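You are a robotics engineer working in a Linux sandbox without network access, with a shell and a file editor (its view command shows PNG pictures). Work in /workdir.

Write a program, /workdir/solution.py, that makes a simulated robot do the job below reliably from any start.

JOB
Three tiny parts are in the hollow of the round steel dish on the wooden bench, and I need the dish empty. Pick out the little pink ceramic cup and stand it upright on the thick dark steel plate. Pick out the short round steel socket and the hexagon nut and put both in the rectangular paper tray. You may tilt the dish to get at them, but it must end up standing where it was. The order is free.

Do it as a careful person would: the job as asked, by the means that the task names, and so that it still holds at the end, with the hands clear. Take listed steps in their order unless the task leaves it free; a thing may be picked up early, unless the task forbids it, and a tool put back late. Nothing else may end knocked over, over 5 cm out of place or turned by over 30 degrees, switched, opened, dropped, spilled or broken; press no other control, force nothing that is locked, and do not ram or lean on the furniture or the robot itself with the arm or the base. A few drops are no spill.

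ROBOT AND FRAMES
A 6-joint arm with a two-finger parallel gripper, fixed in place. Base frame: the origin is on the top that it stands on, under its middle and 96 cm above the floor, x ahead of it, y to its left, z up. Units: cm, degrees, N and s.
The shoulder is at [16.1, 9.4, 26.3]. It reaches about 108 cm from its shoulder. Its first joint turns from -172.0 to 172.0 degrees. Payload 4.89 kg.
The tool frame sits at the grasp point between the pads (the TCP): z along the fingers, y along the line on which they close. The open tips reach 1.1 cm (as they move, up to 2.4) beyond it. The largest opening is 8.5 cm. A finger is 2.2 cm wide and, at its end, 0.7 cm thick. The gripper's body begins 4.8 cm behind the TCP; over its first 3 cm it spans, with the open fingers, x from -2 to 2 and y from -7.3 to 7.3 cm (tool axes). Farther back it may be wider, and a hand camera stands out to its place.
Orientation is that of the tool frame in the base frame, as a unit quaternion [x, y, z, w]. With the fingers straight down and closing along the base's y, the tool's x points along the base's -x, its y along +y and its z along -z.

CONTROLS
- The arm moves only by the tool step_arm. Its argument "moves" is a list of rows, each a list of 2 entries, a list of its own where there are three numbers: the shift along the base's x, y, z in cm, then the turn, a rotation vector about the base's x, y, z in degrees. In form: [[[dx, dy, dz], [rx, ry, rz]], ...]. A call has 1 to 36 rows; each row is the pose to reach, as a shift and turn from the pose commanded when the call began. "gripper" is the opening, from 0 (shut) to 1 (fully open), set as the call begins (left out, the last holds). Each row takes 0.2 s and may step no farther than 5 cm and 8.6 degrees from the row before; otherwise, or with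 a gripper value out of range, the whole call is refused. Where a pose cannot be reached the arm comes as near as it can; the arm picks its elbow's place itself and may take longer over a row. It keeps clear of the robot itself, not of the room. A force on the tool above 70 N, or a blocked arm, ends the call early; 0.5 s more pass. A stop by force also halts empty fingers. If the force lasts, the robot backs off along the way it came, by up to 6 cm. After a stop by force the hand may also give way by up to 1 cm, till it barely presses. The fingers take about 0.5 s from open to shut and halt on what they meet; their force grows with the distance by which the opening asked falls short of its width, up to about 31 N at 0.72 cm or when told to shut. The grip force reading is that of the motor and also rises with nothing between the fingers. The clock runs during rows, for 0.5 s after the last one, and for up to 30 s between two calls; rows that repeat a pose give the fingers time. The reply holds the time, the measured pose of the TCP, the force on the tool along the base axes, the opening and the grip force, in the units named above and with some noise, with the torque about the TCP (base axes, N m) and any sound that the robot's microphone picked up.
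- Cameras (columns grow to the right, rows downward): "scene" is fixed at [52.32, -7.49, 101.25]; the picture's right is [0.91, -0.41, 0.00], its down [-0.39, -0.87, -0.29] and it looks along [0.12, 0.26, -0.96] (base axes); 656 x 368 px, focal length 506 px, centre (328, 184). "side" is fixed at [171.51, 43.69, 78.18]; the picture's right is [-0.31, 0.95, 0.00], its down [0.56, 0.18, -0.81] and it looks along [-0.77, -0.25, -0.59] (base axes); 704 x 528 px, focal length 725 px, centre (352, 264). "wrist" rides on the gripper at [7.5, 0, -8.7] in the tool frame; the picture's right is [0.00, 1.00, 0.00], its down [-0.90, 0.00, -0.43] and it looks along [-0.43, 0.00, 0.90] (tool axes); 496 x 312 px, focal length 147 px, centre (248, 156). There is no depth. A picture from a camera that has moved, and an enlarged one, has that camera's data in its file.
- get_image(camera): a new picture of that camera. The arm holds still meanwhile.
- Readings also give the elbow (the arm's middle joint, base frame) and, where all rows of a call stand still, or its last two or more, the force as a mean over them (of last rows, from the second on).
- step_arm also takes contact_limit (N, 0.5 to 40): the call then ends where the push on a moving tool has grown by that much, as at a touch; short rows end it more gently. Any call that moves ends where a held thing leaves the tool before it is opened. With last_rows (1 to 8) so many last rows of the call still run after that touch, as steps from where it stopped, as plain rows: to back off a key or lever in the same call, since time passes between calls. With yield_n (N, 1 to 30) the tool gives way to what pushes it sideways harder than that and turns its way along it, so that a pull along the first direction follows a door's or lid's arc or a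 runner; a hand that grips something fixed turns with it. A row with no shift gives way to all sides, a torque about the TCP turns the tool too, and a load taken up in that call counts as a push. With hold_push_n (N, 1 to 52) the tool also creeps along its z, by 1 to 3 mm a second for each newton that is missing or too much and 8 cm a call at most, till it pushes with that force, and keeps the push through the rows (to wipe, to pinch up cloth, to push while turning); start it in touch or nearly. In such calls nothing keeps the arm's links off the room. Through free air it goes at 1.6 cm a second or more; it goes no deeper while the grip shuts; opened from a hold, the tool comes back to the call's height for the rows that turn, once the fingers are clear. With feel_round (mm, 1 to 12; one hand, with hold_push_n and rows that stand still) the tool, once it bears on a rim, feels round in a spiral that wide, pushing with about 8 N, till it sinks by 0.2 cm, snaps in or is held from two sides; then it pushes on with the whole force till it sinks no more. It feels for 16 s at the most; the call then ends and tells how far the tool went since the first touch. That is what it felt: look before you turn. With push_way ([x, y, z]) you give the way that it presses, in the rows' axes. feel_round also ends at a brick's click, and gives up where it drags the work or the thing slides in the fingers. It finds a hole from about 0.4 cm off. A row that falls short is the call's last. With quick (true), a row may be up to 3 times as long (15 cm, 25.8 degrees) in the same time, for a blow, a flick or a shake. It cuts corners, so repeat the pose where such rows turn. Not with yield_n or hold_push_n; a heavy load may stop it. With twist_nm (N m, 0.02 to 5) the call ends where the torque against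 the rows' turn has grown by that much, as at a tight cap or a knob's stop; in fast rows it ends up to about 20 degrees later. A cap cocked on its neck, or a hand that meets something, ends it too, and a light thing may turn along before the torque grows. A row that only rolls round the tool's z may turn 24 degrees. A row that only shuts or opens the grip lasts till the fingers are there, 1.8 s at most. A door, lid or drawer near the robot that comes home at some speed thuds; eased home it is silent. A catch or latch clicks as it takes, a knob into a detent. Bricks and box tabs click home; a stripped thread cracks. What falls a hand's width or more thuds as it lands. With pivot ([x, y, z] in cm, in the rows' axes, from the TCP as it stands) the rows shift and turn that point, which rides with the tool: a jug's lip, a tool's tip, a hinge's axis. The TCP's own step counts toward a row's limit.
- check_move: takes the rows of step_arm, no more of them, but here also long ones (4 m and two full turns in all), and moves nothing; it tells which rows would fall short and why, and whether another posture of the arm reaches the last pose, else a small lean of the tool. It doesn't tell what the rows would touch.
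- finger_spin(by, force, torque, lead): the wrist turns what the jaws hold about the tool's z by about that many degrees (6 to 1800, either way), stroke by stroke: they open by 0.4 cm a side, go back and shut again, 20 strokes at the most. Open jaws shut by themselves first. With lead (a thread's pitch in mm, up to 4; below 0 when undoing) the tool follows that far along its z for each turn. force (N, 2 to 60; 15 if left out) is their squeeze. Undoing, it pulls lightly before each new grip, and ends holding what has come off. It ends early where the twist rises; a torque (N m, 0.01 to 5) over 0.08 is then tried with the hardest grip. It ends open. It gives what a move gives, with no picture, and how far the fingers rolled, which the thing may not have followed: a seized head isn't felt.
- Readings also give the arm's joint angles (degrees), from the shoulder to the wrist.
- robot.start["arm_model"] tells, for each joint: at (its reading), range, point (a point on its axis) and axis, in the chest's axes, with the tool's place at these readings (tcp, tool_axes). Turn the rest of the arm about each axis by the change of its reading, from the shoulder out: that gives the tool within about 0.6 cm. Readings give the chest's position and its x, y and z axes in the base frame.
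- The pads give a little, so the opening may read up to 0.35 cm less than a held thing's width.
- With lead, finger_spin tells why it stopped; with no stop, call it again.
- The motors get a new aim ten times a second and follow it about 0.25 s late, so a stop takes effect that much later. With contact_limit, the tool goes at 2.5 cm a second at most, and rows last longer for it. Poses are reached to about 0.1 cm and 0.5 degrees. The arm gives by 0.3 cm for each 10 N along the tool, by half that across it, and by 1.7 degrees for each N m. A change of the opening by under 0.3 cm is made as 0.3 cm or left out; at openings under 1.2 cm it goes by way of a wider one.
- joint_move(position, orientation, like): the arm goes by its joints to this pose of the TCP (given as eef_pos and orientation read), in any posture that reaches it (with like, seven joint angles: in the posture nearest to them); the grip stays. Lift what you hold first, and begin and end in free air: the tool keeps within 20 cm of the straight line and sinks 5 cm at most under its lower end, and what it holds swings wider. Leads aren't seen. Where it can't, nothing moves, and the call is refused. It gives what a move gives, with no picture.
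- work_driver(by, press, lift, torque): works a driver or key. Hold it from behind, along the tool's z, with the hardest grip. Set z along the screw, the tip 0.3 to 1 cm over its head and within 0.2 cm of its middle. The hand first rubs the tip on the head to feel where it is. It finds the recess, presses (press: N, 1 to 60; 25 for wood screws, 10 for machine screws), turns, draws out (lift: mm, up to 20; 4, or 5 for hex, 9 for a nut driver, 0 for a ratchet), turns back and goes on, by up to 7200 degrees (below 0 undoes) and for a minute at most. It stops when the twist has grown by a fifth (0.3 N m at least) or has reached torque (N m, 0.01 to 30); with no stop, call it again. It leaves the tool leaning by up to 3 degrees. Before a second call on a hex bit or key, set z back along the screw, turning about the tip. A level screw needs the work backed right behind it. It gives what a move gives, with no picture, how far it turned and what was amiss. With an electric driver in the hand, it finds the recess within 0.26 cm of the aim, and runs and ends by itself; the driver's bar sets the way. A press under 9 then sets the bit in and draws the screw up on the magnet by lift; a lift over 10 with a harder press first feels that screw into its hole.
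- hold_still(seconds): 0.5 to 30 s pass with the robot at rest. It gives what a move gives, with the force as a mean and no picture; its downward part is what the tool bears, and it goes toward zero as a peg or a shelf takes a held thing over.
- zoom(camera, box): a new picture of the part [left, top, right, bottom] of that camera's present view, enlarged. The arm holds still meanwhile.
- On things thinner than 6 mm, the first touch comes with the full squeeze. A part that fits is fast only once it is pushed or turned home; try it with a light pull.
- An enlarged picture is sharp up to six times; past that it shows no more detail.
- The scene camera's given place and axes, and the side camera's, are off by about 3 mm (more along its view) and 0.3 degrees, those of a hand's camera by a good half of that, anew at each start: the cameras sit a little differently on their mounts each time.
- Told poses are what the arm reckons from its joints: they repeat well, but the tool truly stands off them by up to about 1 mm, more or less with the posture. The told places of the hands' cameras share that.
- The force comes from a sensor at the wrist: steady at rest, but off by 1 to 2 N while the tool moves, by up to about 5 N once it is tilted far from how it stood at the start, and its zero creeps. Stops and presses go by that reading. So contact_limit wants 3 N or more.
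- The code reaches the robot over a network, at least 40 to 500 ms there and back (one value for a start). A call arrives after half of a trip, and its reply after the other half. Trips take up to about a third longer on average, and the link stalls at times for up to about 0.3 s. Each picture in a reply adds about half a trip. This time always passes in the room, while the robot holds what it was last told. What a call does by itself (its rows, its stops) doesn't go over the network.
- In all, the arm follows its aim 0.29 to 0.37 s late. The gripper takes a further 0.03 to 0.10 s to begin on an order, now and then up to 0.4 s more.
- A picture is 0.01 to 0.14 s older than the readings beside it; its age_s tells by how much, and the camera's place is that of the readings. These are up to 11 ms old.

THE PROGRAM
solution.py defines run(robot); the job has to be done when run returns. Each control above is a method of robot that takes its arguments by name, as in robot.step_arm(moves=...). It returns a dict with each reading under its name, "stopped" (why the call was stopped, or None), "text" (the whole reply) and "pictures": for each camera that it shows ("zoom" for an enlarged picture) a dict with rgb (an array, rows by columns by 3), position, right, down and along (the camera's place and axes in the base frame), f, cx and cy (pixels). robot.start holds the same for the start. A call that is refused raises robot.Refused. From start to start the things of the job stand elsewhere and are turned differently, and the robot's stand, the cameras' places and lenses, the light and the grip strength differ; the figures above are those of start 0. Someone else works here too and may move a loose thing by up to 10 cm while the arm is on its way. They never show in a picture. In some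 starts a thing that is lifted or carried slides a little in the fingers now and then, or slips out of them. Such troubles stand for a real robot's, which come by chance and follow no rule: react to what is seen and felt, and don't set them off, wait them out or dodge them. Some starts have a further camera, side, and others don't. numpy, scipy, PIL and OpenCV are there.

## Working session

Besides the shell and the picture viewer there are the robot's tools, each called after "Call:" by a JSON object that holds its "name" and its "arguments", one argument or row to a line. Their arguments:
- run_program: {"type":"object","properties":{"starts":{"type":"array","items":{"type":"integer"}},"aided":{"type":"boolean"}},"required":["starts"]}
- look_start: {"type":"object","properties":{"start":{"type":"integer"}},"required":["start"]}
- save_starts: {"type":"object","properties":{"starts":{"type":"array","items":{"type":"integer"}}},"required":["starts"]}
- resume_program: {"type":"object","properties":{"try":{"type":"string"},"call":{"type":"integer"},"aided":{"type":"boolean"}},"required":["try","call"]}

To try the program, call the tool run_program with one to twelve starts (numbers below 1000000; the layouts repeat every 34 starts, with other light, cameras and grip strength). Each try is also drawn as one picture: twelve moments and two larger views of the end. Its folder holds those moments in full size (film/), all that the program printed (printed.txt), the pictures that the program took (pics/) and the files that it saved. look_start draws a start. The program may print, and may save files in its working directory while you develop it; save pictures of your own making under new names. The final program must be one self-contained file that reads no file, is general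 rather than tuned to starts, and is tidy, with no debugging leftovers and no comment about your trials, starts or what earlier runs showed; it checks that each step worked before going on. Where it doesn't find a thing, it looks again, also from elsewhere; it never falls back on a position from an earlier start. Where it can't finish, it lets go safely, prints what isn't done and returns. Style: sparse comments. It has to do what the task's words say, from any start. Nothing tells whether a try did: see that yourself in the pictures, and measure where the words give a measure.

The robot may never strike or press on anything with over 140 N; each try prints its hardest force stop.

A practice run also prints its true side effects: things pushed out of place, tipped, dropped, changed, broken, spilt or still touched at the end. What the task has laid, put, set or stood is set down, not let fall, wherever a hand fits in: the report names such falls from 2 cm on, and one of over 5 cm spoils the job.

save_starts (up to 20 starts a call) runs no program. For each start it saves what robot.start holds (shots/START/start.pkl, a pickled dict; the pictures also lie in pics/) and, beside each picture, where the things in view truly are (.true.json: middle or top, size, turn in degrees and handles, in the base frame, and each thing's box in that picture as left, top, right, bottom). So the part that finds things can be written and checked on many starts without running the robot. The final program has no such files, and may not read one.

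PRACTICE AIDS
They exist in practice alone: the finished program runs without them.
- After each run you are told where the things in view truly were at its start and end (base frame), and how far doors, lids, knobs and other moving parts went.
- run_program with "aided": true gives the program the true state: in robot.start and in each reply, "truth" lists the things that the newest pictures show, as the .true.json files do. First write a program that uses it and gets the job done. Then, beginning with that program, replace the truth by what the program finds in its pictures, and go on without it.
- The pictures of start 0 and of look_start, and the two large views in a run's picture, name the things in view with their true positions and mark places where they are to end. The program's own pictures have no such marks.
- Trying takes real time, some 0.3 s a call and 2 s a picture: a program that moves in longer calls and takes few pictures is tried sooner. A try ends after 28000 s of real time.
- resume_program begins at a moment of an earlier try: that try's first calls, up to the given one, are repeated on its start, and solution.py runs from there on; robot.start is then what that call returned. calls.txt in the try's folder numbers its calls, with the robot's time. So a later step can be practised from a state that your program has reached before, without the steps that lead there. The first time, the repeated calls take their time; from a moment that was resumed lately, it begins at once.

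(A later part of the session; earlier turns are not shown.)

```bash
cd /workdir && cat p_job.py
```

```text
FLOORS = {"dish": DISH_FLOOR[1], "plate": PLATE_TOP, "tray": TRAY_FLOOR, "bench": 0.0}
TARGETS = {"cup": "plate", "socket": "tray", "nut": "tray"}
HOVER, WALL_GAP, TIGHT = 10.5, 0.8, -0.15
# Least match scores.
HOLDER_FOUND, HOLDER_SEEN, JUG_FOUND, JUG_SEEN, PART_SEEN = 0.43, 0.3, 0.42, 0.25, 0.22
PART_FOUND = {"dish": 0.22, "plate": 0.29, "tray": 0.25, "bench": 0.23}


class Bench:
    """What is known to stand on the bench."""

    def __init__(self):
        self.z, self.jug = None, None
        self.holders, self.parts = {}, {}
        self.sides, self.walls, self.mirages = [], [], []
        self.first_views, self.first_holders = [], {}

    def holder_of(self, point):
        return next((k for k, place in self.holders.items() if beyond(k, point, place) < -0.3), "bench")

    def kinds_in(self, holder):
        return [kind for kind, part in self.parts.items() if self.holder_of(part.foot) == holder]

    def done(self, kind):
        return kind in self.kinds_in(TARGETS[kind]) and not (kind == "cup" and self.parts[kind].lying)

    def bare(self, cells, margin):
        """Which cells of a grid lie this far from the edges and the holders, on wood that had no marks."""
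        gaps = [offset - cells @ n for n, offset in self.sides]
        gaps += [beyond(kind, cells, place) for kind, place in self.holders.items()]
        if self.jug is not None:
            gaps.append(np.linalg.norm(cells - self.jug, axis=-1) - 9)
        marks = ndimage.binary_dilation(specks(self.first_views, self.first_holders, cells, 1), iterations=3)
        return ~marks & (np.min(gaps, axis=0) > margin)

    def new_spots(self, views, centre, radius):
        """Where small things have come to lie on bare wood, nearest first."""
        cells = grid(np.r_[centre[:2], self.z], radius, 0.3)
        labels, count = ndimage.label(self.bare(cells, 0.5) & specks(views, self.holders, cells + 0.6 * UP, 0.5))
        blobs = [cells[labels == k + 1] for k in range(count)]
        spots = [blob.mean(0) for blob in blobs if len(blob) >= 5 and np.ptp(blob, axis=0).max() < 7]
        return sorted(spots, key=lambda spot: flat_distance(spot, centre))

    def identify(self, views, kinds, feet, sure):
        """The parts that the views show at any of these points, each place given to its best match."""
        found = {}
        fits = [part for kind in kinds for part in candidates(views, kind, feet)
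                if part.score > sure and all(flat_distance(part.foot, spot) > 0.6 for spot in self.mirages)]
        for part in sorted(fits, key=lambda p: -p.score):
            if part.kind not in found and all(p.distance(part.foot) > 0.4 for p in found.values()):
                found[part.kind] = part
        return found

    def room(self, pose, width, skip=None):
        """The least gap between the hand and what rises from the bench."""
        rotation = tool_axes(pose[3:])
        points, tip = pose[:3] + hand_points(width) @ rotation.T, pose[:3] + TIP * rotation[:, 2]
        height, gaps = points[:, 2] - self.z, []
        for kind, place in self.holders.items():
            out = beyond(kind, points, place)
            if kind == "plate":
                gaps.append(np.maximum(out, 8 * (height - PLATE_TOP) + 1))
            else:
                # The whole hand stays on one side of the sloping wall.
                inward = np.interp(height, [FLOORS[kind], RIMS[kind]], [-1.25, -0.3]) - out
                gaps.append(np.maximum(inward if beyond(kind, tip, place) < -0.8 else -inward - 0.7, height - RIMS[kind]))
        for part in self.parts.values():
            if part.kind != skip:
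                gaps.append(np.maximum(part.distance(points), points[:, 2] - part.foot[2] - 2 * part.rise))
        if self.jug is not None:
            # The slope makes up for the handle, whose side isn't known.
            gaps.append(np.maximum((flat_distance(points.T, self.jug) - 7) / 3, height - JUG_RIM[1]))
        return np.min(gaps)

    def entry(self, pose, width, skip=None):
        """Where to come down for this pose, as (room, pose): under a rim the fingers slide in from the side."""
        shifts = (0, -2, 2) if self.holder_of(pose[:3]) == "bench" else (0,)
        starts = [pose + np.r_[shift * unit(pose[3]), 0, 0, 0] for shift in shifts]
        return best((min(1.2, *(self.room(raised(start, start[2] + dz), width, skip) for dz in range(5))), start)
                    for start in starts)

    def wall_gap(self, pose, links):
        hand = pose[:3] + hand_points(FULL_OPEN) @ tool_axes(pose[3:]).T
        return min((offset - max((hand @ n).max(), *(centre @ n + radius for centre, radius in links))
                    for n, offset in self.walls), default=np.inf)


@dataclass
class Hold:
    """A part in the fingers, with its middle and axes in the tool frame."""
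    kind: str
    grasp: np.ndarray
    width: float
    middle: np.ndarray
    axes: np.ndarray

    @classmethod
    def of(cls, part, grasp, width=1.8):
        rotation = tool_axes(grasp[3:])
        return cls(part.kind, grasp, width, (part.middle - grasp[:3]) @ rotation, part.axes @ rotation)

    @property
    def opening(self):
        return round(self.width + 1.1, 1)

    @property
    def upright_pitch(self):
        """The hand's pitch at which the part would stand; None if it can't be stood from this grip."""
        x, y, z = self.axes[2]
        pitch = np.degrees(np.arctan2(-x, -z))
        return pitch if abs(y) < 0.3 and abs(pitch) < 52 else None

    def resting(self, spot, angles):
        """The pose at which the part, or else the hand, meets the ground at this spot."""
        rotation = tool_axes(angles)
        middle, steep = rotation @ self.middle, min(abs(rotation[2] @ self.axes[2]), 1)
        part_below = girth_radius(self.kind) * np.sqrt(1 - steep ** 2) + half_length(self.kind) * steep - middle[2]
        hand_below = -(hand_points(self.width) @ rotation[2]).min()
        return np.r_[(spot - middle)[:2], spot[2] + max(part_below, hand_below), angles]


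def grasp_pose(part, heading, pitch, shift):
    """The pads' lowest corner stays just off the ground, and their overlap is centred on the part."""
    gap, tilt = 0.15 + 0.12 * part.rise, np.radians(abs(pitch)) + 1e-6
    bite = part.rise + 0.15 - gap
    ahead = min(bite / np.sin(tilt), 2.2) / np.cos(tilt) / 2 - bite * np.tan(tilt)
    side = 1 if pitch >= 0 else -1
    corner = part.foot + gap * UP + (shift - side * ahead) * unit(heading)
    if part.kind == "cup" and part.lying:
        corner -= 0.3 * (unit(part.yaw) @ unit(heading)) * unit(heading)
    return np.r_[corner - tool_axes([heading, pitch, 0]) @ [1.1 * side, 0, TIP], heading, pitch, 0]


class Job:
    def __init__(self, robot):
        self.robot, self.arm, self.bench = robot, Arm(robot), Bench()
        self.mount = View(robot.start["pictures"]["wrist"]), self.arm.pose[:3], self.arm.rotation
        self.lens_error, self.hold = np.zeros(3), None
        self.last_held, self.lost_at, self.fallen = {}, {}, set()
        self.tries = dict.fromkeys(TARGETS, 0)

    # Moving

    def posture_gap(self, pose):
        links = self.arm.links(pose)
        return self.bench.wall_gap(pose, links) if links else -np.inf

    def way_to(self, goal):
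        """The lowest way that keeps off everything, as a list of poses; None if there is none."""
        bench, here, width = self.bench, self.arm.pose, round(self.arm.width, 1)
        room = min(1.8, bench.room(here, width) - 0.2, bench.room(goal, width) - 0.2)
        gap = min(WALL_GAP - 0.4, self.posture_gap(here) - 0.3)
        for level in bench.z + np.array([HOVER, 14, 20, 26]):
            way = [raised(p, level) for p in (here, goal) if p[2] < level - 0.5] + [goal]
            poses = [p for a, b in zip([here] + way, way) for p in self.arm.path(a, b, 3)]
            if all(bench.room(p, width) >= room for p in poses) and all(self.posture_gap(p) >= gap for p in poses[::2]):
                return way
        return None

    def feasible(self, options, width, skip=None):
        """The options (cost, pose) that leave hand and arm room, cheapest first."""
        rated = [(cost + 1.5 * max(0, 1 - room), pose) for cost, pose in options
                 if (room := self.bench.room(pose, width, skip)) > TIGHT]
        rated.sort(key=lambda option: option[0])
        return (option for option in rated if self.posture_gap(option[1]) > WALL_GAP)

    def approach(self, options, width, skip=None):
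        """Go to the best option, or hover over it if it lies low; None if there is no way to any."""
        for _, pose in itertools.islice(self.feasible(options, width, skip), 40):
            room, entry = self.bench.entry(pose, width, skip)
            way = room > TIGHT and self.way_to(raised(entry, max(pose[2], self.bench.z + HOVER)))
            if way and self.arm.can_pass(*way, pose):
                for point in way:
                    self.go(point, 2.5 if self.hold else 3.5)
                return pose
        return None

    def reach(self, pose, stride, **options):
        """False if the hand met something on the way."""
        arrived = self.arm.move(pose, stride, **options)
        if self.hold:
            self.last_held[self.hold.kind] = self.arm.pose[:3]
            if self.arm.width < 0.5:
                self.fallen.add(self.hold.kind)
                self.hold = None
                raise Trouble("it slipped from the fingers")
        if self.arm.blocked:
            self.bench.walls = [(n, offset - 2) for n, offset in self.bench.walls]
            raise Trouble("the arm met something")
        return arrived

    def go(self, pose, stride, **options):
        if not self.reach(pose, stride, **options):
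            raise Trouble("a move was cut short")

    def rise(self):
        if self.arm.pose[2] < self.bench.z + HOVER - 0.5:
            self.reach(raised(self.arm.pose, self.bench.z + HOVER), 1.5)

    # Looking

    def picture(self, point=None, radius=None):
        """A wrist picture, enlarged round the point if a radius is given."""
        rotation = self.arm.rotation
        if radius is None:
            view = View(self.robot.get_image(camera="wrist")["pictures"]["wrist"])
        else:
            first, tcp, axes = self.mount
            point = tcp + axes @ ((point[:3] - self.arm.pose[:3]) @ rotation)
            half = max(radius * first.scale(point), 20)
            middle = np.clip(first.project(point), 8, first.size - 8)
            box = np.clip([middle - half, middle + half], 0, first.size)
            view = View(self.robot.zoom(camera="wrist", box=[int(v) for v in box.flat])["pictures"]["zoom"])
        view.eye += rotation @ self.lens_error
        return view

    def look(self, point, radius=None, others=(), height=22, back=4, apart=7):
        """Take a picture of this place from a stand that differs from the other views'."""
        out, point, options = self.arm.azimuth(point), np.r_[point[:2], self.bench.z + 1], []
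        for pitch, roll in itertools.product((0, 10, 20, 30, 40, -12, -24), (0, -12, 12, -24, 24)):
            rotation = tool_axes([out, pitch, roll])
            for side, behind, above in itertools.product((-4, 4, 0, -9, 9), (0, 5, 10, 16, 24, -6, -12), (0, 5, 12)):
                lens = point + side * unit(out + 90) - (back + behind) * unit(out) + (height + above) * UP
                x, y, z = (point - lens) @ rotation
                if 0 < -x / z < 0.36 and abs(y / z) < 0.5 and all(flat_distance(lens, v.eye) > apart for v in others):
                    cost = 0.1 * (abs(abs(side) - 4) + abs(behind) + above) + 0.02 * (abs(pitch) + abs(roll))
                    pose = np.r_[lens - rotation @ LENS, out, pitch, roll]
                    if pose[2] > self.bench.z + HOVER and self.bench.room(pose, FULL_OPEN) > 1.5:
                        cost += 2 * hidden(self.bench.holders, lens, circle(point, 1, 6)[0], 0).mean()
                        options.append((cost + 0.002 * flat_distance(pose, self.arm.pose), pose))
        if self.approach(options, FULL_OPEN) is None:
            raise Unreachable("there is no stand to look from")
        return self.picture(point, radius)

    def look_round(self, point, radius, count, **options):
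        """Pictures from so many stands, or at least from two."""
        views = []
        while len(views) < count:
            try:
                views.append(self.look(point, radius, views, **options))
            except Unreachable:
                if len(views) < 2:
                    raise
                break
        return views

    def scene(self):
        return View(self.robot.get_image(camera="scene")["pictures"]["scene"])

    def map_bench(self, views):
        bench = self.bench
        bench.first_views, bench.first_holders = views, dict(bench.holders)
        bench.sides, walls = find_bench(views, bench.z, bench.holders["dish"])
        bench.walls = [(n, offset) for n, offset in walls if offset - self.arm.hub @ n > 15]
        score, jug = find_jug(views, bench.holders)
        bench.jug = jug if score > JUG_SEEN else None
        return score, jug

    def find_dish(self):
        """Find the dish, and by it the height of the bench; returns the wide views taken."""
        bench, views = self.bench, [View(self.robot.start["pictures"]["scene"])]
        centre = views[0].cast(views[0].centre, 0)
        for turn in (15, -15, 0, None):
            score, dish = best(find_holder("dish", [view], centre, 70, range(-20, 13, 4)) for view in views[-2:])
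            if score > HOLDER_FOUND:
                bench.z, bench.holders["dish"] = dish[2], dish
                self.map_bench(views)
                if self.arm.pose[2] < bench.z + 20:
                    self.go(raised(self.arm.pose, bench.z + 21), 3.5)
                self.arm.grip(FULL_OPEN)
                views.append(self.look(dish, height=33))
                self.calibrate(views[-1])
                close = self.look_round(dish, 12, 2, height=28)
                score, dish = best(fit_holder("dish", close, dish + [0, 0, dz, 0], True) for dz in (-3, -1.5, 0, 1.5))
                if score > HOLDER_FOUND:
                    bench.z, bench.holders["dish"] = dish[2], dish
                    return views
            if turn is not None:
                out = self.arm.azimuth(centre) + turn
                self.go(np.r_[self.arm.hub + 55 * unit(out) + 30 * UP, out, 15, 0], 3.5)
                views += [self.scene(), self.picture()]
        raise Trouble("the dish was not found")

    def calibrate(self, view):
        score, error = lens_error(view, self.arm.pose[:3], self.arm.rotation)
        if score > 0.4:
            self.lens_error += error
            view.eye += self.arm.rotation @ error

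    def find(self, kind, views):
        """Find a holder and confirm it from above; the views taken on the way are added to those given."""
        bench, dish = self.bench, self.bench.holders["dish"]
        for turn in (0, 180, 90, None):
< truncated lines 296-324 >
...place[3] - old[3], 180)
        if flat_distance(old, place) > 1:
            for part in (bench.parts[k] for k in bench.kinds_in(kind)):
                part.foot = place[:3] + Rotation.from_euler("z", turn, degrees=True).apply(part.foot - old[:3])
        bench.holders[kind] = place
        return flat_distance(old, place) + 0.05 * abs(turn)

    def inspect(self, holder, kinds, strictness=1.0):
        """Look into a holder from two stands, and from a third if a part that should be there isn't seen."""
        bench, expected = self.bench, self.bench.kinds_in(holder)
        views = [self.look(bench.holders[holder], 10.5)]
        if self.track(holder, views) > 3:
            self.track(holder, [self.picture()])
            views = [self.look(bench.holders[holder], 10.5)]
        for _ in range(2):
            views.append(self.look(bench.holders[holder], 10.5, views))
            self.track(holder, views[-2:])
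            place = bench.holders[holder]
            feet = grid(place[:3] + FLOORS[holder] * UP, 9, 0.3).reshape(-1, 3)
            feet = feet[beyond(holder, feet, place) < (-0.3 if holder == "plate" else -1.5)]
            found = bench.identify(views, {*kinds, *expected}, feet, strictness * PART_FOUND[holder])
            if all(kind in found for kind in expected):
                break
        bench.parts = {kind: part for kind, part in bench.parts.items() if kind not in expected} | found
        return found

    def scan(self, kind, centre):
        """Look for a part on the open bench: widely first, then closely at whatever is new."""
        bench, views = self.bench, self.look_round(centre, 19, 3, height=28, apart=11)
        for spot in bench.new_spots(views, centre, 21)[:8] + [np.r_[centre[:2], bench.z]]:
            feet = grid(spot, 2.7, 0.3).reshape(-1, 3)
            gaps = [beyond(holder, feet, place) for holder, place in bench.holders.items()]
            feet = feet[np.min(gaps + [part.distance(feet) - 0.5 for part in bench.parts.values()], axis=0) > 0]
            with suppress(Unreachable):
                views = self.look_round(spot, 6, 3) if len(feet) else []
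                if found := bench.identify(views, [kind], feet, PART_FOUND["bench"]):
                    return found
        return {}

    def locate(self, kind):
        """Look where the part was last, then in all holders, then round them."""
        bench, known = self.bench, self.bench.parts.get(kind)
        near = known.foot if known else self.last_held.get(kind, bench.holders["dish"][:3])
        places = [(-0.3 if known else 8, "bench", near)]
        for holder, place in bench.holders.items():
            distance = beyond(holder, near, place)
            places += [(distance, holder, place), (distance + 30, "bench", place)]
        for _, holder, place in sorted(places, key=lambda p: p[0]):
            with suppress(Unreachable):
                if holder == "bench":
                    bench.parts.pop(kind, None)
                    bench.parts.update(self.scan(kind, place))
                else:
                    self.inspect(holder, [k for k in TARGETS if k == kind or k not in bench.parts])
                if kind in bench.kinds_in(holder):
                    return bench.parts[kind]
        # A part that leans on something fits its outline poorly.
        return self.inspect("dish", [kind], 0.65).get(kind)

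    def measure_hold(self):
        """See whether the part has slid in the fingers; returns by how much."""
        hold, tcp, rotation = self.hold, self.arm.pose[:3], self.arm.rotation
        if hold.kind == "nut":
            return 0
        views = [self.picture(tcp + rotation @ hold.middle, 4.5)]

        def changed(down, ahead, tilt):
            turn = Rotation.from_euler("y", tilt, degrees=True).as_matrix()
            return hold.middle - down * rotation[2] + [ahead, 0, 0], hold.axes @ turn.T

        def score(change, blur):
            middle, axes = changed(*change)
            doubt = 0.01 * abs(change[0]) + 0.5 * change[1] ** 2 + 0.0015 * abs(change[2])
            return likeness(views, hold.kind, tcp + rotation @ middle, axes @ rotation.T, blur) - doubt

        guesses = [np.array([down, 0, tilt]) for down in np.arange(-0.6, 2.5, 0.2) for tilt in (-20, -10, 0, 10, 20)]
        guesses.sort(key=lambda change: -score(change, 0.08))
        match, (down, _, tilt) = best(climb(lambda c: score(c, 0.04), guess, [0.1, 0.1, 4]) for guess in guesses[:4])
        if match < PART_SEEN:
            return 0
        down, tilt = down * (abs(down) > 0.5), tilt * (abs(tilt) > 8)
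        hold.middle, hold.axes = changed(down, 0, tilt)
        return abs(down) + 0.05 * abs(tilt)

    # Handling

    def plate_options(self, hold):
        """Spots beside the weld bead."""
        place = self.bench.holders["plate"]
        for u, v, turn in itertools.product(np.linspace(-6, 6, 9), (-2.5, 2.5), (0, -25, 25, -60, 60, -90, 90)):
            spot = place[:3] + u * unit(place[3]) + v * unit(place[3] + 90) + PLATE_TOP * UP
            if hold.upright_pitch is not None:
                angles = [self.arm.azimuth(spot) + turn, hold.upright_pitch, 0]
                yield 0.004 * abs(turn) + 0.012 * u * u, hold.resting(spot, angles)

    def tray_options(self, hold):
        place, now = self.bench.holders["tray"], self.arm.pose[3]
        out, pitch = self.arm.azimuth(place), hold.grasp[4] if abs(hold.grasp[4]) < 20 else 0
        shifts = [u * unit(place[3]) + v * unit(place[3] + 90) for u in (-2.4, 0, 2.4) for v in (-1.8, 0, 1.8)]
        shifts = [s for s in shifts if all(p.distance(place[:3] + s) > 1.7 for p in self.bench.parts.values())]
        leans = [(0, 0)] + [(lean, way) for lean in (9, 17, 25) for way in (90, 135, 180, 225, 270)]
        for (lean, way), heading in itertools.product(leans, place[3] + np.arange(0, 360, 30)):
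            turn = np.radians(out + way - heading)
            angles = [heading, lean * np.cos(turn) if lean else pitch, lean * np.sin(turn)]
            pose = hold.resting(place[:3] + TRAY_FLOOR * UP, angles)
            cost = 0.03 * lean + 0.002 * abs(wrap(heading - out)) + 0.001 * abs(wrap(heading - now))
            for shift in shifts:
                yield cost + 0.3 * (not shift.any()), pose + np.r_[shift, 0, 0, 0]

    def bench_options(self, hold):
        """Free spots to stand the cup on, or else to lay it in line with the arm, for a better grip."""
        cells, pitch = grid(self.bench.holders["dish"][:3], 42, 1), hold.upright_pitch
        for spot in cells[::4, ::4][self.bench.bare(cells, 7)[::4, ::4]]:
            out, radius = self.arm.azimuth(spot), flat_distance(spot, self.arm.hub)
            for turn in (0, -45, 45, -90, 90) if 42 < radius < 75 else ():
                angles = [out + turn, pitch or 0, 0]
                if pitch is not None or abs(tool_axes(angles) @ hold.axes[2] @ unit(out)) > 0.8:
                    cost = 0.03 * abs(radius - 56) + 0.02 * flat_distance(spot, hold.grasp) + 0.003 * abs(turn)
                    yield cost, hold.resting(spot, angles)

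    def grip_cost(self, part, heading, pitch):
        """What is left to do with a part after it has been taken this way."""
        if part.kind != "cup":
            return 0.02 * abs(pitch) if abs(pitch) < 25 else np.inf
        hold = Hold.of(part, grasp_pose(part, heading, pitch, 0))
        option = next(self.feasible(self.plate_options(hold), hold.opening, "cup"), None)
        if option:
            return 0.02 * abs(pitch) + option[0]
        return 0.02 * abs(pitch) + (np.inf if not part.lying else 6 if hold.upright_pitch is None else 3)

    def grasp_options(self, part, skew):
        out, costs = self.arm.azimuth(part.foot), {}
        if part.lying:
            turns = {skew, 180 - skew, 180 + skew, -skew % 360}
            pitches = (0, 12, -12, 22, -22) + (() if skew else (40, 46, -45, -52, -58))
            shifts = np.arange(-4, 5) * 0.3
        else:
            turns, pitches, shifts = range(0, 360, 10), (0, 8, 16, 24, 31, 37, 42, -8, -16), np.arange(-2, 3) * 0.3
        for turn, pitch in itertools.product(turns, pitches):
            heading, key = part.yaw + turn, (turn * part.lying, pitch)
            if key not in costs:
                costs[key] = self.grip_cost(part, heading, pitch)
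            off_flats = abs(wrap(turn - 30, 60)) * (part.kind == "nut" and not part.lying)
            for shift in shifts if costs[key] < np.inf else ():
                cost = costs[key] + 0.002 * abs(wrap(heading - out)) + 0.015 * off_flats + 0.9 * abs(shift)
                yield cost, grasp_pose(part, heading, pitch, shift)

    def pick(self, part):
        arm = self.arm
        for skew, spare in [(0, 1.5), (0, 0.8)] + [(90, 1.0), (18, 0.7), (72, 0.7)] * part.lying:
            opening = round(part.span(skew) + spare, 1)
            arm.grip(opening)
            grasp = self.approach(self.grasp_options(part, skew), opening, part.kind)
            if grasp is not None:
                break
        else:
            raise Trouble("there is no room for the fingers")
        sideways = self.bench.entry(grasp, opening, part.kind)[1] - grasp
        self.close_in(part, grasp, sideways)
        arm.grip(0)
        if arm.width < 0.5:
            self.bench.mirages.append(part.foot)
        if not part.span(90 * (skew > 45)) - 0.5 < arm.width < part.span(skew) + 0.4:
            raise Trouble("the fingers missed it")
        self.hold = Hold.of(part, arm.pose, round(arm.width, 1))
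        self.hold.middle[1] = 0
        del self.bench.parts[part.kind]
        self.bench.mirages.clear()
        if sideways.any():
            self.go(raised(arm.pose + sideways, arm.pose[2] + 0.3), 0.5)
        self.rise()
        if self.measure_hold() > 1:
            raise Trouble("it slid in the fingers")

    def close_in(self, part, grasp, sideways):
        """Lower the open fingers round a part while watching that it stays."""
        # A part that is found again just where it was lost from sight may only be hidden from the hand.
        insist = part.kind in self.lost_at and flat_distance(self.lost_at.pop(part.kind), part.foot) < 0.4
        for above in (2 * part.rise + 1.5, 0):
            self.go(raised(grasp + sideways, grasp[2] + above), 1, contact_limit=4)
            view, across = self.picture(part.middle, 4), self.arm.rotation[:, 1]
            seen = fit_part([view], part)
            shift = np.linalg.norm(view.project(seen.middle) - view.project(part.middle)) / view.scale(part.middle)
            if seen.score > 0.6 * PART_SEEN and shift < 0.5:
                grasp[:3] += (seen.foot - part.foot) @ across * across
            elif not insist:
                self.lost_at[part.kind] = part.foot
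                raise Trouble("it is not seen where it was")
        if sideways.any():
            self.go(grasp, 0.5, contact_limit=4)

    def put(self):
        hold, holder = self.hold, TARGETS[self.hold.kind]
        for tolerance in (0.4, 0.4, 0.7, 1.0, 1.3):
            pose = self.approach((self.plate_options if holder == "plate" else self.tray_options)(hold), hold.opening)
            if pose is None:
                break
            slid = self.measure_hold()
            moved = self.track(holder, [self.picture(self.bench.holders[holder], 15)])
            if moved == np.inf:
                self.track(holder, [self.look(self.bench.holders[holder], height=28)])
            if moved < tolerance and not slid and self.set_down(pose):
                return
        pose = self.approach(self.bench_options(hold), hold.opening) if holder == "plate" else None
        if pose is None or not self.set_down(pose):
            raise Trouble("it could not be set down")

    def set_down(self, pose):
        """False, with the part still held, if the ground isn't felt at about the height of this pose."""
        if self.reach(raised(pose, pose[2] + 2.1), 1, contact_limit=4):
            self.lower_and_open(pose[2] - 2)
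        self.withdraw()
        return not self.hold

    def lower_and_open(self, lowest):
        arm, hold = self.arm, self.hold
        if self.reach(raised(arm.pose, lowest), 0.25, contact_limit=3):
            return
        spot, axis = arm.pose[:3] + arm.rotation @ hold.middle, arm.rotation @ hold.axes[2]
        spot[2] = self.bench.z + FLOORS[self.bench.holder_of(spot)]
        arm.move(raised(arm.pose, arm.pose[2] + 0.12))
        arm.grip(hold.opening)
        self.hold = None
        self.last_held[hold.kind] = spot
        self.fallen.discard(hold.kind)
        self.bench.parts[hold.kind] = Part(hold.kind, spot, bearing(axis), bool(axis[2] < 0.7))

    def withdraw(self):
        self.rise()
        if not self.hold:
            self.arm.grip(FULL_OPEN)

    def let_go(self):
        """Put a held part back where it was taken, or else where it is, and get the open hand clear."""
        for attempt in range(4):
            with suppress(Trouble, self.robot.Refused):
                if self.hold:
                    self.rise()
                    if attempt < 2:
                        self.approach([(0, self.hold.grasp)], self.hold.opening)
                    self.lower_and_open(self.bench.z)
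                elif self.arm.width < FULL_OPEN - 0.5:
                    self.arm.grip(max(self.arm.width + 0.8, 2.9))
                self.withdraw()
                if not self.hold:
                    return

    # The job

    def is_due(self, kind):
        """A part that fell into its place is taken up once more and set down, if the fingers fit."""
        tries = self.tries[kind]
        return tries < 8 if not self.bench.done(kind) else kind in self.fallen and tries < 4

    def transfer(self, kind):
        part = self.locate(kind)
        if part is None:
            self.tries[kind] += 3
            raise Trouble("it was not found")
        if self.is_due(kind):
            self.pick(part)
            self.put()
            if self.bench.done(kind):
                self.inspect(TARGETS[kind], [kind])

    def check(self):
        """Look into every holder once more."""
        self.inspect("dish", TARGETS, 1.15)
        for holder in ("plate", "tray"):
            self.inspect(holder, [])

    def work(self):
        self.survey()
        while due := [kind for kind in TARGETS if self.is_due(kind)]:
            kind = min(due, key=lambda k: self.tries[k] // 3)
            try:
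                self.transfer(kind)
                if not any(map(self.is_due, TARGETS)):
                    self.check()
            except (Trouble, self.robot.Refused) as trouble:
                print(f"The {kind}: {trouble}.")
                self.let_go()
            self.tries[kind] += 1


def run(robot):
    job = Job(robot)
    try:
        job.work()
    except (Trouble, robot.Refused) as trouble:
        print(f"Stopped: {trouble}.")
    left = [kind for kind in TARGETS if not job.bench.done(kind)]
    print(f"Not in place: {', '.join(left)}." if left else "Done.")
```

```bash
cd /workdir && sed -n 292,328p p_job.py; cat p_arm.py
```

```text
    def find(self, kind, views):
        """Find a holder and confirm it from above; the views taken on the way are added to those given."""
        bench, dish = self.bench, self.bench.holders["dish"]
        for turn in (0, 180, 90, None):
            score, place = best(find_holder(kind, [view], dish, 70, [bench.z], bench.holders) for view in views)
            if score > HOLDER_FOUND:
                views += [self.look(place, height=35, back=14), self.scene()]
                score, place = fit_holder(kind, views[-2:-1], place)
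                if score > HOLDER_FOUND:
                    bench.holders[kind] = place
                    return
            if turn is not None:
                views += [self.look(dish[:3] + 15 * unit(self.arm.azimuth(dish) + turn), height=38), self.scene()]
        raise Trouble(f"the {kind} was not found")

    def survey(self):
        views = self.find_dish()
        for kind in ("tray", "plate"):
            self.map_bench(views)
            self.find(kind, views)
        score, jug = self.map_bench(views)
        if score < JUG_FOUND:
            with suppress(Unreachable):
                self.map_bench(views + [self.look(jug, height=38, back=8)])

    def track(self, kind, views):
        """Find a holder again near where it was; returns how far it is from there."""
        bench, old = self.bench, self.bench.holders[kind]
        guesses = [old, find_holder(kind, views, old, 12, [bench.z])[1]]
        score, place = best(fit_holder(kind, views, guess) for guess in guesses)
        if score < HOLDER_SEEN:
            return np.inf
        turn = wrap(place[3] - old[3], 180)
        if flat_distance(old, place) > 1:
            for part in (bench.parts[k] for k in bench.kinds_in(kind)):
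                part.foot = place[:3] + Rotation.from_euler("z", turn, degrees=True).apply(part.foot - old[:3])
        bench.holders[kind] = place
import itertools
from contextlib import suppress
from dataclasses import dataclass
from functools import cache, cached_property

import cv2
import numpy as np
from scipy import ndimage, optimize
from scipy.spatial.transform import Rotation

UP = np.array([0.0, 0.0, 1.0])
FULL_OPEN = 8.5
TIP = 2.4
LENS = np.array([7.5, 0.0, -8.7])
# Joint, distance along its axis, radius.
JOINT_BALLS = [(2, -1, 6.5), (2, 15, 6.5), (3, 2.8, 4.5), (4, 0, 6.5), (5, -10, 6.5)]


class Trouble(Exception):
    """A step that did not work."""


class Unreachable(Trouble):
    """The arm has no way to a place."""


def wrap(angle, period=360):
    return (angle + period / 2) % period - period / 2


def unit(angle):
    a = np.radians(angle)
    return np.stack([np.cos(a), np.sin(a), 0 * a], -1)


def bearing(v):
    return np.degrees(np.arctan2(v[1], v[0]))


def flat_distance(a, b):
    return np.hypot(a[0] - b[0], a[1] - b[1])


def tool_axes(angles):
    """Angles are heading, pitch and roll; at zero the fingers point down."""
    return Rotation.from_euler("ZYX", np.multiply(angles, [1, -1, 1]), degrees=True).as_matrix() * [-1, 1, -1]


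def raised(pose, z):
    return np.r_[pose[:2], z, pose[3:]]


class Arm:
    """Kinematics and moves. A pose is x, y, z, heading, pitch, roll."""

    def __init__(self, robot):
        self.robot, self.state = robot, robot.start
        model, chest = robot.start["arm_model"], np.array(robot.start["chest position"])
        self.used = np.linalg.norm(model["axis"], axis=1) > 0.5
        self.at, self.limits, self.axes = (np.array(model[k])[self.used] for k in ("at", "range", "axis"))
        self.points = np.array(model["point"])[self.used] + chest
        self.tcp, self.tool = model["tcp"] + chest, np.array(model["tool_axes"]).T
        self.hub = self.points[0] * [1, 1, 0]

    @property
    def rotation(self):
        return Rotation.from_quat(self.state["orientation"]).as_matrix()

    @property
    def pose(self):
        angles = Rotation.from_matrix(self.rotation * [-1, 1, -1]).as_euler("ZYX", degrees=True)
        return np.r_[self.state["eef_pos"], angles * [1, -1, 1]]

    @property
    def width(self):
        return self.state["grip_width"]

    @property
    def blocked(self):
        return "blocked" in self.state["text"] or "leant on" in self.state["text"]

    def azimuth(self, point):
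        return bearing(point[:2] - self.hub[:2])

    def forward(self, joints):
        turn, shift, points, axes = np.eye(3), np.zeros(3), [], []
        steps = Rotation.from_rotvec(self.axes * (joints - self.at)[:, None], degrees=True).as_matrix()
        for point, axis, step in zip(self.points, self.axes, steps):
            points.append(turn @ point + shift)
            axes.append(turn @ axis)
            shift, turn = shift + turn @ (point - step @ point), turn @ step
        return turn @ self.tcp + shift, turn @ self.tool, np.array(points), np.array(axes)

    def links(self, pose):
        """Balls (centre, radius) round the joints at this pose, elbow up; None if it is out of reach."""
        base, goal = self.azimuth(pose) - 12, tool_axes(pose[3:])
        joints = np.array([base, 30, 90, 120, 90, wrap(base - pose[3])])
        for _ in range(25):
            tcp, tool, points, axes = self.forward(joints)
            error = np.r_[pose[:3] - tcp, 30 * Rotation.from_matrix(goal @ tool.T).as_rotvec()]
            if np.linalg.norm(error) < 0.03:
                if not (14 < joints[2] < 156.5 and abs(joints[5]) < 165):
                    return None
                return [(points[k] + along * axes[k], radius) for k, along, radius in JOINT_BALLS]
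            jacobian = np.r_[np.cross(axes, tcp - points).T, 30 * axes.T]
            step = np.linalg.solve(jacobian.T @ jacobian + 2 * np.eye(6), jacobian.T @ error)
            joints = np.clip(joints + np.degrees(step * min(1, 0.5 / abs(step).max())), *self.limits.T)
        return None

    def path(self, start, end, stride):
        """Poses along an arc round the first joint, eased at both ends."""
        a, b = (np.array([flat_distance(p, self.hub), self.azimuth(p), p[2],
                          wrap(p[3] - self.azimuth(p) + 12) - 12, p[4], p[5]]) for p in (start, end))
        d = b - a
        length = np.linalg.norm([d[0], np.radians(d[1]) * max(a[0], b[0]), d[2]])
        turn = np.linalg.norm([d[1] + d[3], d[4], d[5]])
        count = int(np.ceil(1.25 * max(length / stride, turn / 7, 0.1)))
        u = np.arange(1, count + 1) / count
        steps = a + d * (u - 0.04 * np.sin(2 * np.pi * u))[:, None]
        return [np.r_[self.hub + r * unit(az) + z * UP, az + h, p, q] for r, az, z, h, p, q in steps]

    def rows(self, poses):
        here, back = self.pose[:3], self.rotation.T
        return [[(p[:3] - here).tolist(), Rotation.from_matrix(tool_axes(p[3:]) @ back).as_rotvec(degrees=True).tolist()]
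                for p in poses]

    def can_pass(self, *poses):
        route = [p for a, b in zip((self.pose,) + poses, poses) for p in self.path(a, b, 12)]
        picks = np.unique(np.linspace(0, len(route) - 1, 36).round().astype(int))
        try:
            return "fall short" not in self.robot.check_move(moves=self.rows([route[k] for k in picks]))["text"]
        except self.robot.Refused:
            return False

    def move(self, pose, stride=3.5, **options):
        """True if the move ran to its end."""
        route = self.path(self.pose, pose, stride)
        for k in range(0, len(route), 28):
            rows = self.rows(route[k:k + 28])
            self.state = self.robot.step_arm(moves=rows + rows[-1:], **options)
            if self.state["stopped"]:
                return False
            if "out of reach" in self.state["text"]:
                self.rest()
                return False
        return True

    def rest(self, **options):
        self.state = self.robot.step_arm(moves=[[[0, 0, 0], [0, 0, 0]]] * 2, **options)

    def grip(self, width):
        self.rest(gripper=float(np.clip(width / FULL_OPEN, 0, 1)))


@cache
def hand_points(width):
    """Points on the outline of the hand at this opening, in the tool frame."""
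    a = width / 2
    back = np.sqrt(5.7 ** 2 - (a - 0.5) ** 2) - 5.7
    knuckle, outer = np.array([a + 3.4, -2.7 + back]), np.array([6.4 + 0.11 * width, -7.3])
    slabs = [(1.1, a + y, z + back) for y in (0, 0.7) for z in (2.3, 1.2, 0, -1.4)]
    slabs += [(0.75, a + 1.4, z + back) for z in (1.75, 0.6, -0.8)]
    slabs += [(1.4, a + 1.6, -1.9 + back), (0.7, a + 3.0, -2.1 + back), (1.8, a + 1.3, -4), (2, 2, -4.8), (2, 4, -8)]
    slabs += [(0.8, *(knuckle + k * (outer - knuckle))) for k in (0, 0.25, 0.5, 0.75, 1)]
    points = [(i * x, j * y, z) for x, y, z in slabs for i in (-1, 0, 1) for j in (-1, 1)]
    points += [(x, y, z) for x, z in ((-5.5, -8.3), (-5.5, -12), (6.4, -9.4), (8.6, -8.4), (9.9, -10.7))
               for y in (-2, 0, 2)]
    points += [(*(r * unit(k)[:2]), z) for r, z in ((3.9, -10), (3.9, -15), (4.6, -21)) for k in range(0, 360, 45)]
    return np.array(points)
```

```bash
cd /workdir && cat p_view.py p_find.py p_part.py
```

```text
class View:
    """A picture with its camera."""

    def __init__(self, picture):
        self.rgb = np.asarray(picture["rgb"], np.float32)
        self.eye = np.array(picture["position"], float)
        self.axes = np.array([picture[k] for k in ("right", "down", "along")], float)
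        self.f, self.centre = float(picture["f"]), np.array([picture["cx"], picture["cy"]]) - 0.5
        self.size = np.array(self.rgb.shape[1::-1])
        self.fields = {}

    def project(self, points):
        local = (points - self.eye) @ self.axes.T
        return self.centre + self.f * local[..., :2] / np.maximum(local[..., 2:], 1e-3)

    def cast(self, pixels, z):
        rays = (np.asarray(pixels) - self.centre) / self.f @ self.axes[:2] + self.axes[2]
        return self.eye + rays * (z - self.eye[2]) / np.minimum(rays[..., 2:], -1e-3)

    def scale(self, point):
        """Pixels to the centimetre at this point."""
        return self.f / max((point[:3] - self.eye) @ self.axes[2], 1)

    def shows(self, points):
        pixels = self.project(points)
        return ((pixels >= 0) & (pixels <= self.size - 1)).all(-1)

    def read(self, image, points, outside=0):
        return sample(image, self.project(points), outside)

    @cached_property
    def tint(self):
        """Log brightness, warmth (red over blue) and rosiness (red and blue over green)."""
        r, g, b = np.log(cv2.GaussianBlur(self.rgb, (0, 0), 0.7) + 12).transpose(2, 0, 1)
        return np.dstack([(r + g + b) / 3, r - b, 0.6 * r + 0.4 * b - g])

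    @cached_property
    def wood_tint(self):
        tint = self.tint.reshape(-1, 3)
        warm = tint[(tint[:, 1] > 0.2) & (tint[:, 0] > 4.2) & (tint[:, 2] < 0.15)]
        if len(warm) < 50:
            return np.array([5.0, 0.4, 0.03])
        return np.median(warm[warm[:, 1] > 0.7 * np.percentile(warm[:, 1], 90)], axis=0)

    @cached_property
    def wood(self):
        """From 0 for grey, dark or coloured things to 1 for the bench top."""
        light, warmth, rose = (self.tint - self.wood_tint).transpose(2, 0, 1)
        cues = [(warmth + 0.24) / 0.14, (light + 1.0) / 0.3, (0.2 - rose) / 0.08]
        return np.clip(np.min(cues, axis=0), 0, 1).astype(np.float32)

    @cached_property
    def pink(self):
        return np.clip((self.tint[..., 2] - 0.06) / 0.08, 0, 1)

    def edges(self, blur):
        """Sharp edges as doubled angles, blurred by so many pixels."""
        blur = 0 if blur < 0.6 else 2 ** (round(2 * np.log2(blur)) / 2)
        if 0 not in self.fields:
            image = self.tint * np.float32([1, 1.5, 2.5])
            gx, gy = (cv2.Sobel(image, cv2.CV_32F, k, 1 - k) / 8 for k in (1, 0))
            energy = (gx * gx + gy * gy).sum(2)
            floor = 6 * np.percentile(energy, 30) + 1e-4
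            field = np.dstack([(gx * gx - gy * gy).sum(2), (2 * gx * gy).sum(2)])
            self.fields[0] = field / (energy + 0.6 * cv2.GaussianBlur(energy, (0, 0), 3) + floor)[..., None]
        if blur not in self.fields:
            self.fields[blur] = cv2.GaussianBlur(self.fields[0], (0, 0), blur)
        return self.fields[blur]

    def support(self, outline, blur):
        """How well edges of the picture follow outlines, given as points and strokes."""
        points, strokes = outline
        pixels = self.project(points)
        dx, dy = np.moveaxis(self.project(points + 0.01 * strokes) - pixels, -1, 0)
        field = sample(self.edges(blur * self.scale(points.reshape(-1, 3).mean(0))), pixels)
        length = np.hypot(dx, dy) + 1e-9
        return ((field[..., 0] * (dy * dy - dx * dx) - field[..., 1] * 2 * dx * dy) / length).sum(-1) / length.sum(-1)


def sample(image, pixels, outside=0):
    count = pixels.size // 2
    table = np.zeros((count // 256 + 1, 256, 2), np.float32)
    table.reshape(-1, 2)[:count] = np.clip(pixels, -9, 9999).reshape(-1, 2)
    values = cv2.remap(image, table, None, cv2.INTER_LINEAR, borderValue=(outside,) * 3)
    return values.reshape(256 * len(table), -1)[:count].reshape(pixels.shape[:-1] + image.shape[2:])


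def grid(centre, half, step):
    x, y = (np.arange(-h, h + step / 2, step) for h in np.broadcast_to(half, 2))
    return centre + np.stack(np.broadcast_arrays(x[None], y[:, None], 0.0), -1)


def joined(outlines):
    return tuple(np.concatenate(column, -2) for column in zip(*outlines))


def circle(centre, radius, count):
    angles = np.arange(count) * 360 / count
    return centre + radius * unit(angles), unit(angles + 90) * 2 * np.pi * radius / count


def line(a, b, count):
    stroke = np.subtract(b, a) / count
    points = np.linspace(a + stroke / 2, b - stroke / 2, count, axis=-2)
    return points, np.broadcast_to(stroke[..., None, :], points.shape)


def rectangle(centre, yaw, half, corner):
    sides = []
    for k in range(4):
        middle = centre + half[k % 2] * unit(yaw + 90 * k)
        reach = (half[1 - k % 2] - corner) * unit(yaw + 90 * k + 90)
        sides.append(line(middle - reach, middle + reach, int(6 * half[1 - k % 2])))
    return joined(sides)


DISH_FLOOR, DISH_RIM = (6.2, 1.4), (7.38, 4.2)
PLATE_HALF, PLATE_TOP = (8.0, 4.5), 1.2
TRAY_HALF, TRAY_TOP, TRAY_FLOOR = (6.5, 5.0), 5.0, 0.4
JUG_FOOT, JUG_RIM = (4.6, 0.0), (5.9, 14.5)
RIMS = {"dish": DISH_RIM[1], "plate": PLATE_TOP, "tray": TRAY_TOP}


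def holder_outline(kind, place):
    """A place is x, y, the height of the bench and the turn."""
    foot, yaw = place[:3], place[3]
    if kind == "dish":
        return joined(circle(foot + z * UP, r, 80) for r, z in (DISH_FLOOR, DISH_RIM))
    if kind == "plate":
        return rectangle(foot + PLATE_TOP * UP, yaw, PLATE_HALF, 0.1)
    return rectangle(foot + TRAY_TOP * UP, yaw, np.subtract(TRAY_HALF, 0.1), 1.0)


def beyond(kind, points, place):
    """How far points lie outside a holder's rim, seen from above."""
    d = points - place[:3]
    if kind == "dish":
        return np.hypot(d[..., 0], d[..., 1]) - DISH_RIM[0]
    half = PLATE_HALF if kind == "plate" else TRAY_HALF
    return np.maximum(abs(d @ unit(place[3])) - half[0], abs(d @ unit(place[3] + 90)) - half[1])


def hidden(holders, eye, points, margin):
    """Which points the holders hide from this eye."""
    rays = (eye - points) / (eye - points)[..., 2:]
    gaps = [beyond(kind, points + rays * np.maximum(place[2] + height - points[..., 2:], 0), place)
            for kind, place in holders.items() for height in np.linspace(0, RIMS[kind], 3)]
    return np.min(gaps, axis=0) < margin


def specks(views, holders, cells, margin):
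    """Which cells of a grid are in sight, and are not wood in any view that has them in sight."""
    sights = np.array([view.shows(cells) & ~hidden(holders, view.eye, cells, margin) for view in views])
    wood = np.array([ndimage.minimum_filter(view.read(view.wood, cells, 1), 3) > 0.5 for view in views])
    return sights.any(0) & ~(sights & wood).any(0)


def best(fits):
    return max(fits, key=lambda fit: fit[0])


def climb(score, start, steps):
    """A nearby maximum of score over the entries whose step is not zero."""
    free = np.diag(steps)[np.flatnonzero(steps)]
    simplex = np.r_[np.zeros((1, len(free))), np.eye(len(free))]
    top = optimize.minimize(lambda u: -score(start + u @ free), simplex[0], method="Nelder-Mead",
                            options=dict(initial_simplex=simplex, xatol=0.04, fatol=1e-3, maxfev=150))
    return -top.fun, start + top.x @ free


def peaks(scores, count, spacing):
    tops = np.flatnonzero(scores == ndimage.maximum_filter(scores, spacing))
    return [np.unravel_index(k, scores.shape) for k in tops[np.argsort(-scores.flat[tops])[:count]]]


def fit_holder(kind, views, place, free_height=False, blurs=(0.5, 0.2, 0.06)):
    for blur in blurs:
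        steps = (blur + 0.05) * np.array([1, 1, 3 * free_height, 8 * (kind != "dish")])
        score, place = climb(lambda p: np.mean([v.support(holder_outline(kind, p), blur) for v in views]),
                             place, steps)
    return score, place


def find_holder(kind, views, centre, half, heights, taken=None):
    """The best match as (score, place): the edges of its rim, with wood round it and none inside."""
    patch, guesses = grid(np.zeros(3), 10.4, 0.4), []
    for z in heights:
        cells = grid(np.r_[centre[:2], z + RIMS[kind]], half + 10, 0.4)
        wood = np.mean([v.read(v.wood, cells, 0.5) for v in views], axis=0)
        edges = [np.mean([v.support((cells[..., None, :], unit(a)), 0.3) for v in views], axis=0) for a in (0, 45)]
        free = np.all([beyond(other, cells, place) > 2 for other, place in (taken or {}).items()], axis=0)
        for yaw in [0] if kind == "dish" else range(0, 180, 6):
            out = beyond(kind, patch, np.array([0, 0, 0, yaw]))
            rim, facing = np.exp(-(out / 0.3) ** 2), np.arctan2(*np.gradient(out))
            follows = sum(cv2.filter2D(edge, -1, -wave(2 * facing) * rim / rim.sum())
                          for edge, wave in zip(edges, (np.cos, np.sin)))
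            ring, inside = abs(out - 1) < 0.7, abs(out + 1.3) < 1
            apart = 0.6 + 0.4 * cv2.filter2D(wood, -1, ring / ring.sum() - inside / inside.sum())
            match = follows * apart * free
            guesses += [(match[k], apart[k], np.r_[cells[k][:2], z, yaw]) for k in peaks(match, 4, 25)]
    fits, tried = [], []
    for _, apart, place in sorted(guesses, key=lambda g: -g[0]):
        if len(tried) < 4 and all(flat_distance(place, p) > 5 for p in tried):
            tried.append(place)
            score, place = fit_holder(kind, views, place, len(heights) > 1)
            fits.append((score * apart, place))
    return best(fits)


def find_bench(views, z, centre):
    """Its four sides as (outward direction, offset), and those that may have the wall behind them."""
    cells = grid(np.r_[centre[:2], z], 80, 0.4)
    tops, borders, holes = [], [], []
    for view in views:
        seen = ndimage.binary_erosion(view.shows(cells), iterations=2)
        wood, light = view.read(view.wood, cells) > 0.5, view.read(view.tint, cells, 9)[..., 0]
        labels, count = ndimage.label(ndimage.binary_opening(wood, iterations=3))
        if count:
            top = ndimage.binary_fill_holes(labels == 1 + np.bincount(labels.flat)[1:].argmax())
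            tops.append(cells[top])
            borders.append(cells[top & seen & ~ndimage.binary_erosion(top)])
        dots = (light == ndimage.minimum_filter(light, 9)) & (light < view.wood_tint[0] - 0.7)
        holes += [p for p in cells[dots] if view.read(view.wood, circle(p, 1.6, 12)[0], 0.8).min() > 0.5]
    top, border = np.concatenate(tops), np.concatenate(borders)
    yaw = max(np.arange(0, 180, 0.25), key=lambda a: (np.histogram(border @ unit(a), 500, (-200, 200))[0] ** 2).sum())
    sides = []
    for n in unit(yaw + np.arange(0, 360, 90)):
        outermost, edge = np.percentile(top @ n, 99.9), border @ n
        edge = edge[abs(edge - outermost) < 2.5]
        sides.append((n, np.percentile(edge, 35) if len(edge) > 40 else outermost))
    # The dog holes run along the front edge.
    counts = [sum(offset - hole @ n < 11 for hole in holes) for n, offset in sides]
    front = int(np.argmax(counts))
    return sides, [sides[front - 2]] if counts[front] >= 2 else sides


def lens_error(view, tcp, rotation):
    """How far the wrist camera sits from its told place, by the outline of the open fingers."""
    corners = np.array([[1.1, 4.95, 0.3], [1.1, 4.95, 1.1], [1.1, 4.25, 1.1], [-1.1, 4.25, 1.1], [-1.1, 4.25, -2.4]])
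    points, strokes = joined(line(a * [1, side, 1], b * [1, side, 1], 10)
                             for side in (-1, 1) for a, b in zip(corners, corners[1:]))
    error = np.zeros(3)
    for blur in (0.3, 0.12, 0.04):
        score, error = climb(lambda e: view.support((tcp + (points - e) @ rotation.T, strokes @ rotation.T), blur),
                             error, np.full(3, blur))
    return score, error


def find_jug(views, holders):
    """The clear jug shows as wood that is a little darker and greener inside its outline than outside."""
    feet, spokes = grid(holders["dish"][:3], 50, 0.8).reshape(-1, 3), unit(np.arange(0, 360, 12))
    feet = feet[np.all([beyond(kind, feet, place) > 4 for kind, place in holders.items()], axis=0), None]
    stands = {}
    for view in views:
        facing = ((view.eye - feet) * (spokes - 0.09 * UP)).sum(-1, keepdims=True) > JUG_FOOT[0]
        outline = feet + np.where(facing, *(r * spokes + z * UP for r, z in (JUG_FOOT, JUG_RIM)))
        shade = np.dstack([cv2.GaussianBlur(view.tint @ np.float32([1, 0, 5]), (0, 0), 0.8), view.wood])
        inner, outer = (view.read(shade, outline + side * spokes) for side in (-0.9, 0.9))
        on_wood = np.minimum(inner[..., 1], outer[..., 1]) > 0.7
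        contrast = np.clip((outer - inner)[..., 0] / 0.15, -1, 1) * on_wood
        terms = np.mean([contrast, on_wood], axis=-1) * on_wood.mean(-1)
        # Of the pictures from one stand, only the one that shows most of a place counts.
        earlier = stands.get(tuple(view.eye.round()), terms)
        stands[tuple(view.eye.round())] = np.where(terms[1] > earlier[1], terms, earlier)
    evidence, weight = sum(stands.values())
    scores = evidence / (weight + 0.6)
    return scores.max(), feet[scores.argmax(), 0]


# Profiles as (distance from the middle, radius), and the radius of the bore.
SHAPES = {"cup": ([(-2.3, 0.87), (0.35, 0.87), (2.3, 0.6)], 0.34),
          "socket": ([(-1.35, 0.88), (1.35, 0.88)], 0.63),
          "nut": ([(-0.33, 0.85), (0.33, 0.85)], 0.42)}
# Points spread through a part's core: across in cm, along in half lengths.
CORE = 0.55 * np.sqrt((np.arange(30) % 7 + 0.5) / 7)[:, None] * unit(137.5 * np.arange(30))
CORE[:, 2] = np.linspace(-0.7, 0.7, 30)


def half_length(kind):
    return SHAPES[kind][0][-1][0]


def girth_radius(kind):
    return SHAPES[kind][0][0][1]


@dataclass
class Part:
    """Yaw is the way a lying part's top points, or the way a flat of a standing part faces."""
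    kind: str
    foot: np.ndarray
    yaw: float
    lying: bool
    score: float = 0.0

    @property
    def rise(self):
        return girth_radius(self.kind) if self.lying else half_length(self.kind)

    @property
    def middle(self):
        return self.foot + self.rise * UP

    @property
    def axes(self):
        ahead, left = unit(self.yaw), unit(self.yaw + 90)
        return np.array([-UP, left, ahead] if self.lying else [ahead, left, UP])

    def span(self, skew):
        """Its width between fingers that are turned by this much from lying along it."""
        across, along = abs(unit(skew)[:2])
        return 1.8 * across + 2 * half_length(self.kind) * along

    def distance(self, points):
        """From its side to these points, seen from above."""
        d = (points - self.foot) * [1, 1, 0]
        reach = self.lying * max(half_length(self.kind) - 0.5, 0)
        d = d - np.clip(d @ unit(self.yaw), -reach, reach)[..., None] * unit(self.yaw)
        return np.linalg.norm(d, axis=-1) - 0.95


def ring(radius, axes, hexagon):
    """Spokes, normals and strokes of a circle or a hexagon round the third axis."""
    angles = np.arange(7.5, 360, 15)
    facing = np.round(angles / 60) * 60 if hexagon else angles
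    spokes = radius * unit(angles) / np.cos(np.radians(angles - facing))[:, None]
    return spokes @ axes, unit(facing) @ axes, radius * np.radians(15) * unit(facing + 90) @ axes


def part_outline(kind, middle, axes, eye):
    (profile, bore), pieces = SHAPES[kind], []
    for height, radius in (profile[0], profile[-1]):
        centre = middle[..., None, :] + height * axes[2]
        end_seen = height * (eye - centre) @ axes[2] > 0
        spokes, normals, strokes = ring(radius, axes, kind == "nut")
        seen = end_seen | (((eye - centre - spokes) * normals).sum(-1) > 0)
        pieces.append((centre + spokes, strokes * seen[..., None]))
        if end_seen.any():
            spokes, _, strokes = ring(bore, axes, kind == "socket")
            pieces.append((centre + spokes, strokes * end_seen[..., None]))
    if kind != "nut":
        side = np.cross(eye - middle, axes[2])
        ribs = [sign * side / (np.linalg.norm(side, axis=-1, keepdims=True) + 1e-9) for sign in (-1, 1)]
    else:
        ribs = [1.1 * spoke for spoke in unit(np.arange(90, 271, 60)) @ axes if axes[0, 2] < -0.9]
    for rib in ribs:
        corners = [middle + height * axes[2] + radius * rib for height, radius in profile]
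        pieces += [line(a, b, 7) for a, b in zip(corners, corners[1:])]
    return joined(pieces)


def likeness(views, kind, middle, axes, blur):
    """How well a part of this kind would explain the views, by its edges and by its colour or its glints."""
    core, scores = middle[..., None, :] + CORE * [1, 1, half_length(kind)] @ axes, []
    shine = 0.2 if kind == "socket" and abs(axes[2, 2]) < 0.3 else 0.12
    for view in views:
        pink = view.read(view.pink, core).mean(-1)
        glints = np.minimum(view.read(view.tint, core)[..., 0].std(-1) / shine, 1)
        edges = view.support(part_outline(kind, middle, axes, view.eye), blur)
        scores.append(edges * (pink if kind == "cup" else glints * (1 - 0.7 * pink)))
    best_two = np.sort(scores, axis=0)[-2:]
    return 0.75 * best_two[0] + 0.25 * best_two[-1]


def fit_part(views, part, blurs=(0.12, 0.04)):
    def moved(place, score=0.0):
        return Part(part.kind, place[:3], place[3], part.lying, score)

    place = np.r_[part.foot, part.yaw]
    for blur in blurs:
        steps = (blur + 0.03) * np.array([1, 1, 0, 100 * (part.lying or part.kind != "cup")])
        score, place = climb(lambda p: likeness(views, part.kind, moved(p).middle, moved(p).axes, blur), place, steps)
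    return moved(place, score)


def candidates(views, kind, feet):
    """The best fits of one kind of part, standing and lying, at any of these points."""
    found, turns = [], ([0], range(0, 360, 20)) if kind == "cup" else ([0, 20, 40], range(0, 180, 20))
    for lying, yaws in zip((False, True), turns) if len(feet) else ():
        trials = [Part(kind, feet, yaw, lying) for yaw in yaws]
        scores = np.array([likeness(views, kind, t.middle, t.axes, 0.16) for t in trials])
        for _ in range(2):
            turn, k = np.unravel_index(scores.argmax(), scores.shape)
            found.append(fit_part(views, Part(kind, feet[k], yaws[turn], lying)))
            scores[:, np.linalg.norm(feet - feet[k], axis=1) < 1.5] = -1
    return found
```

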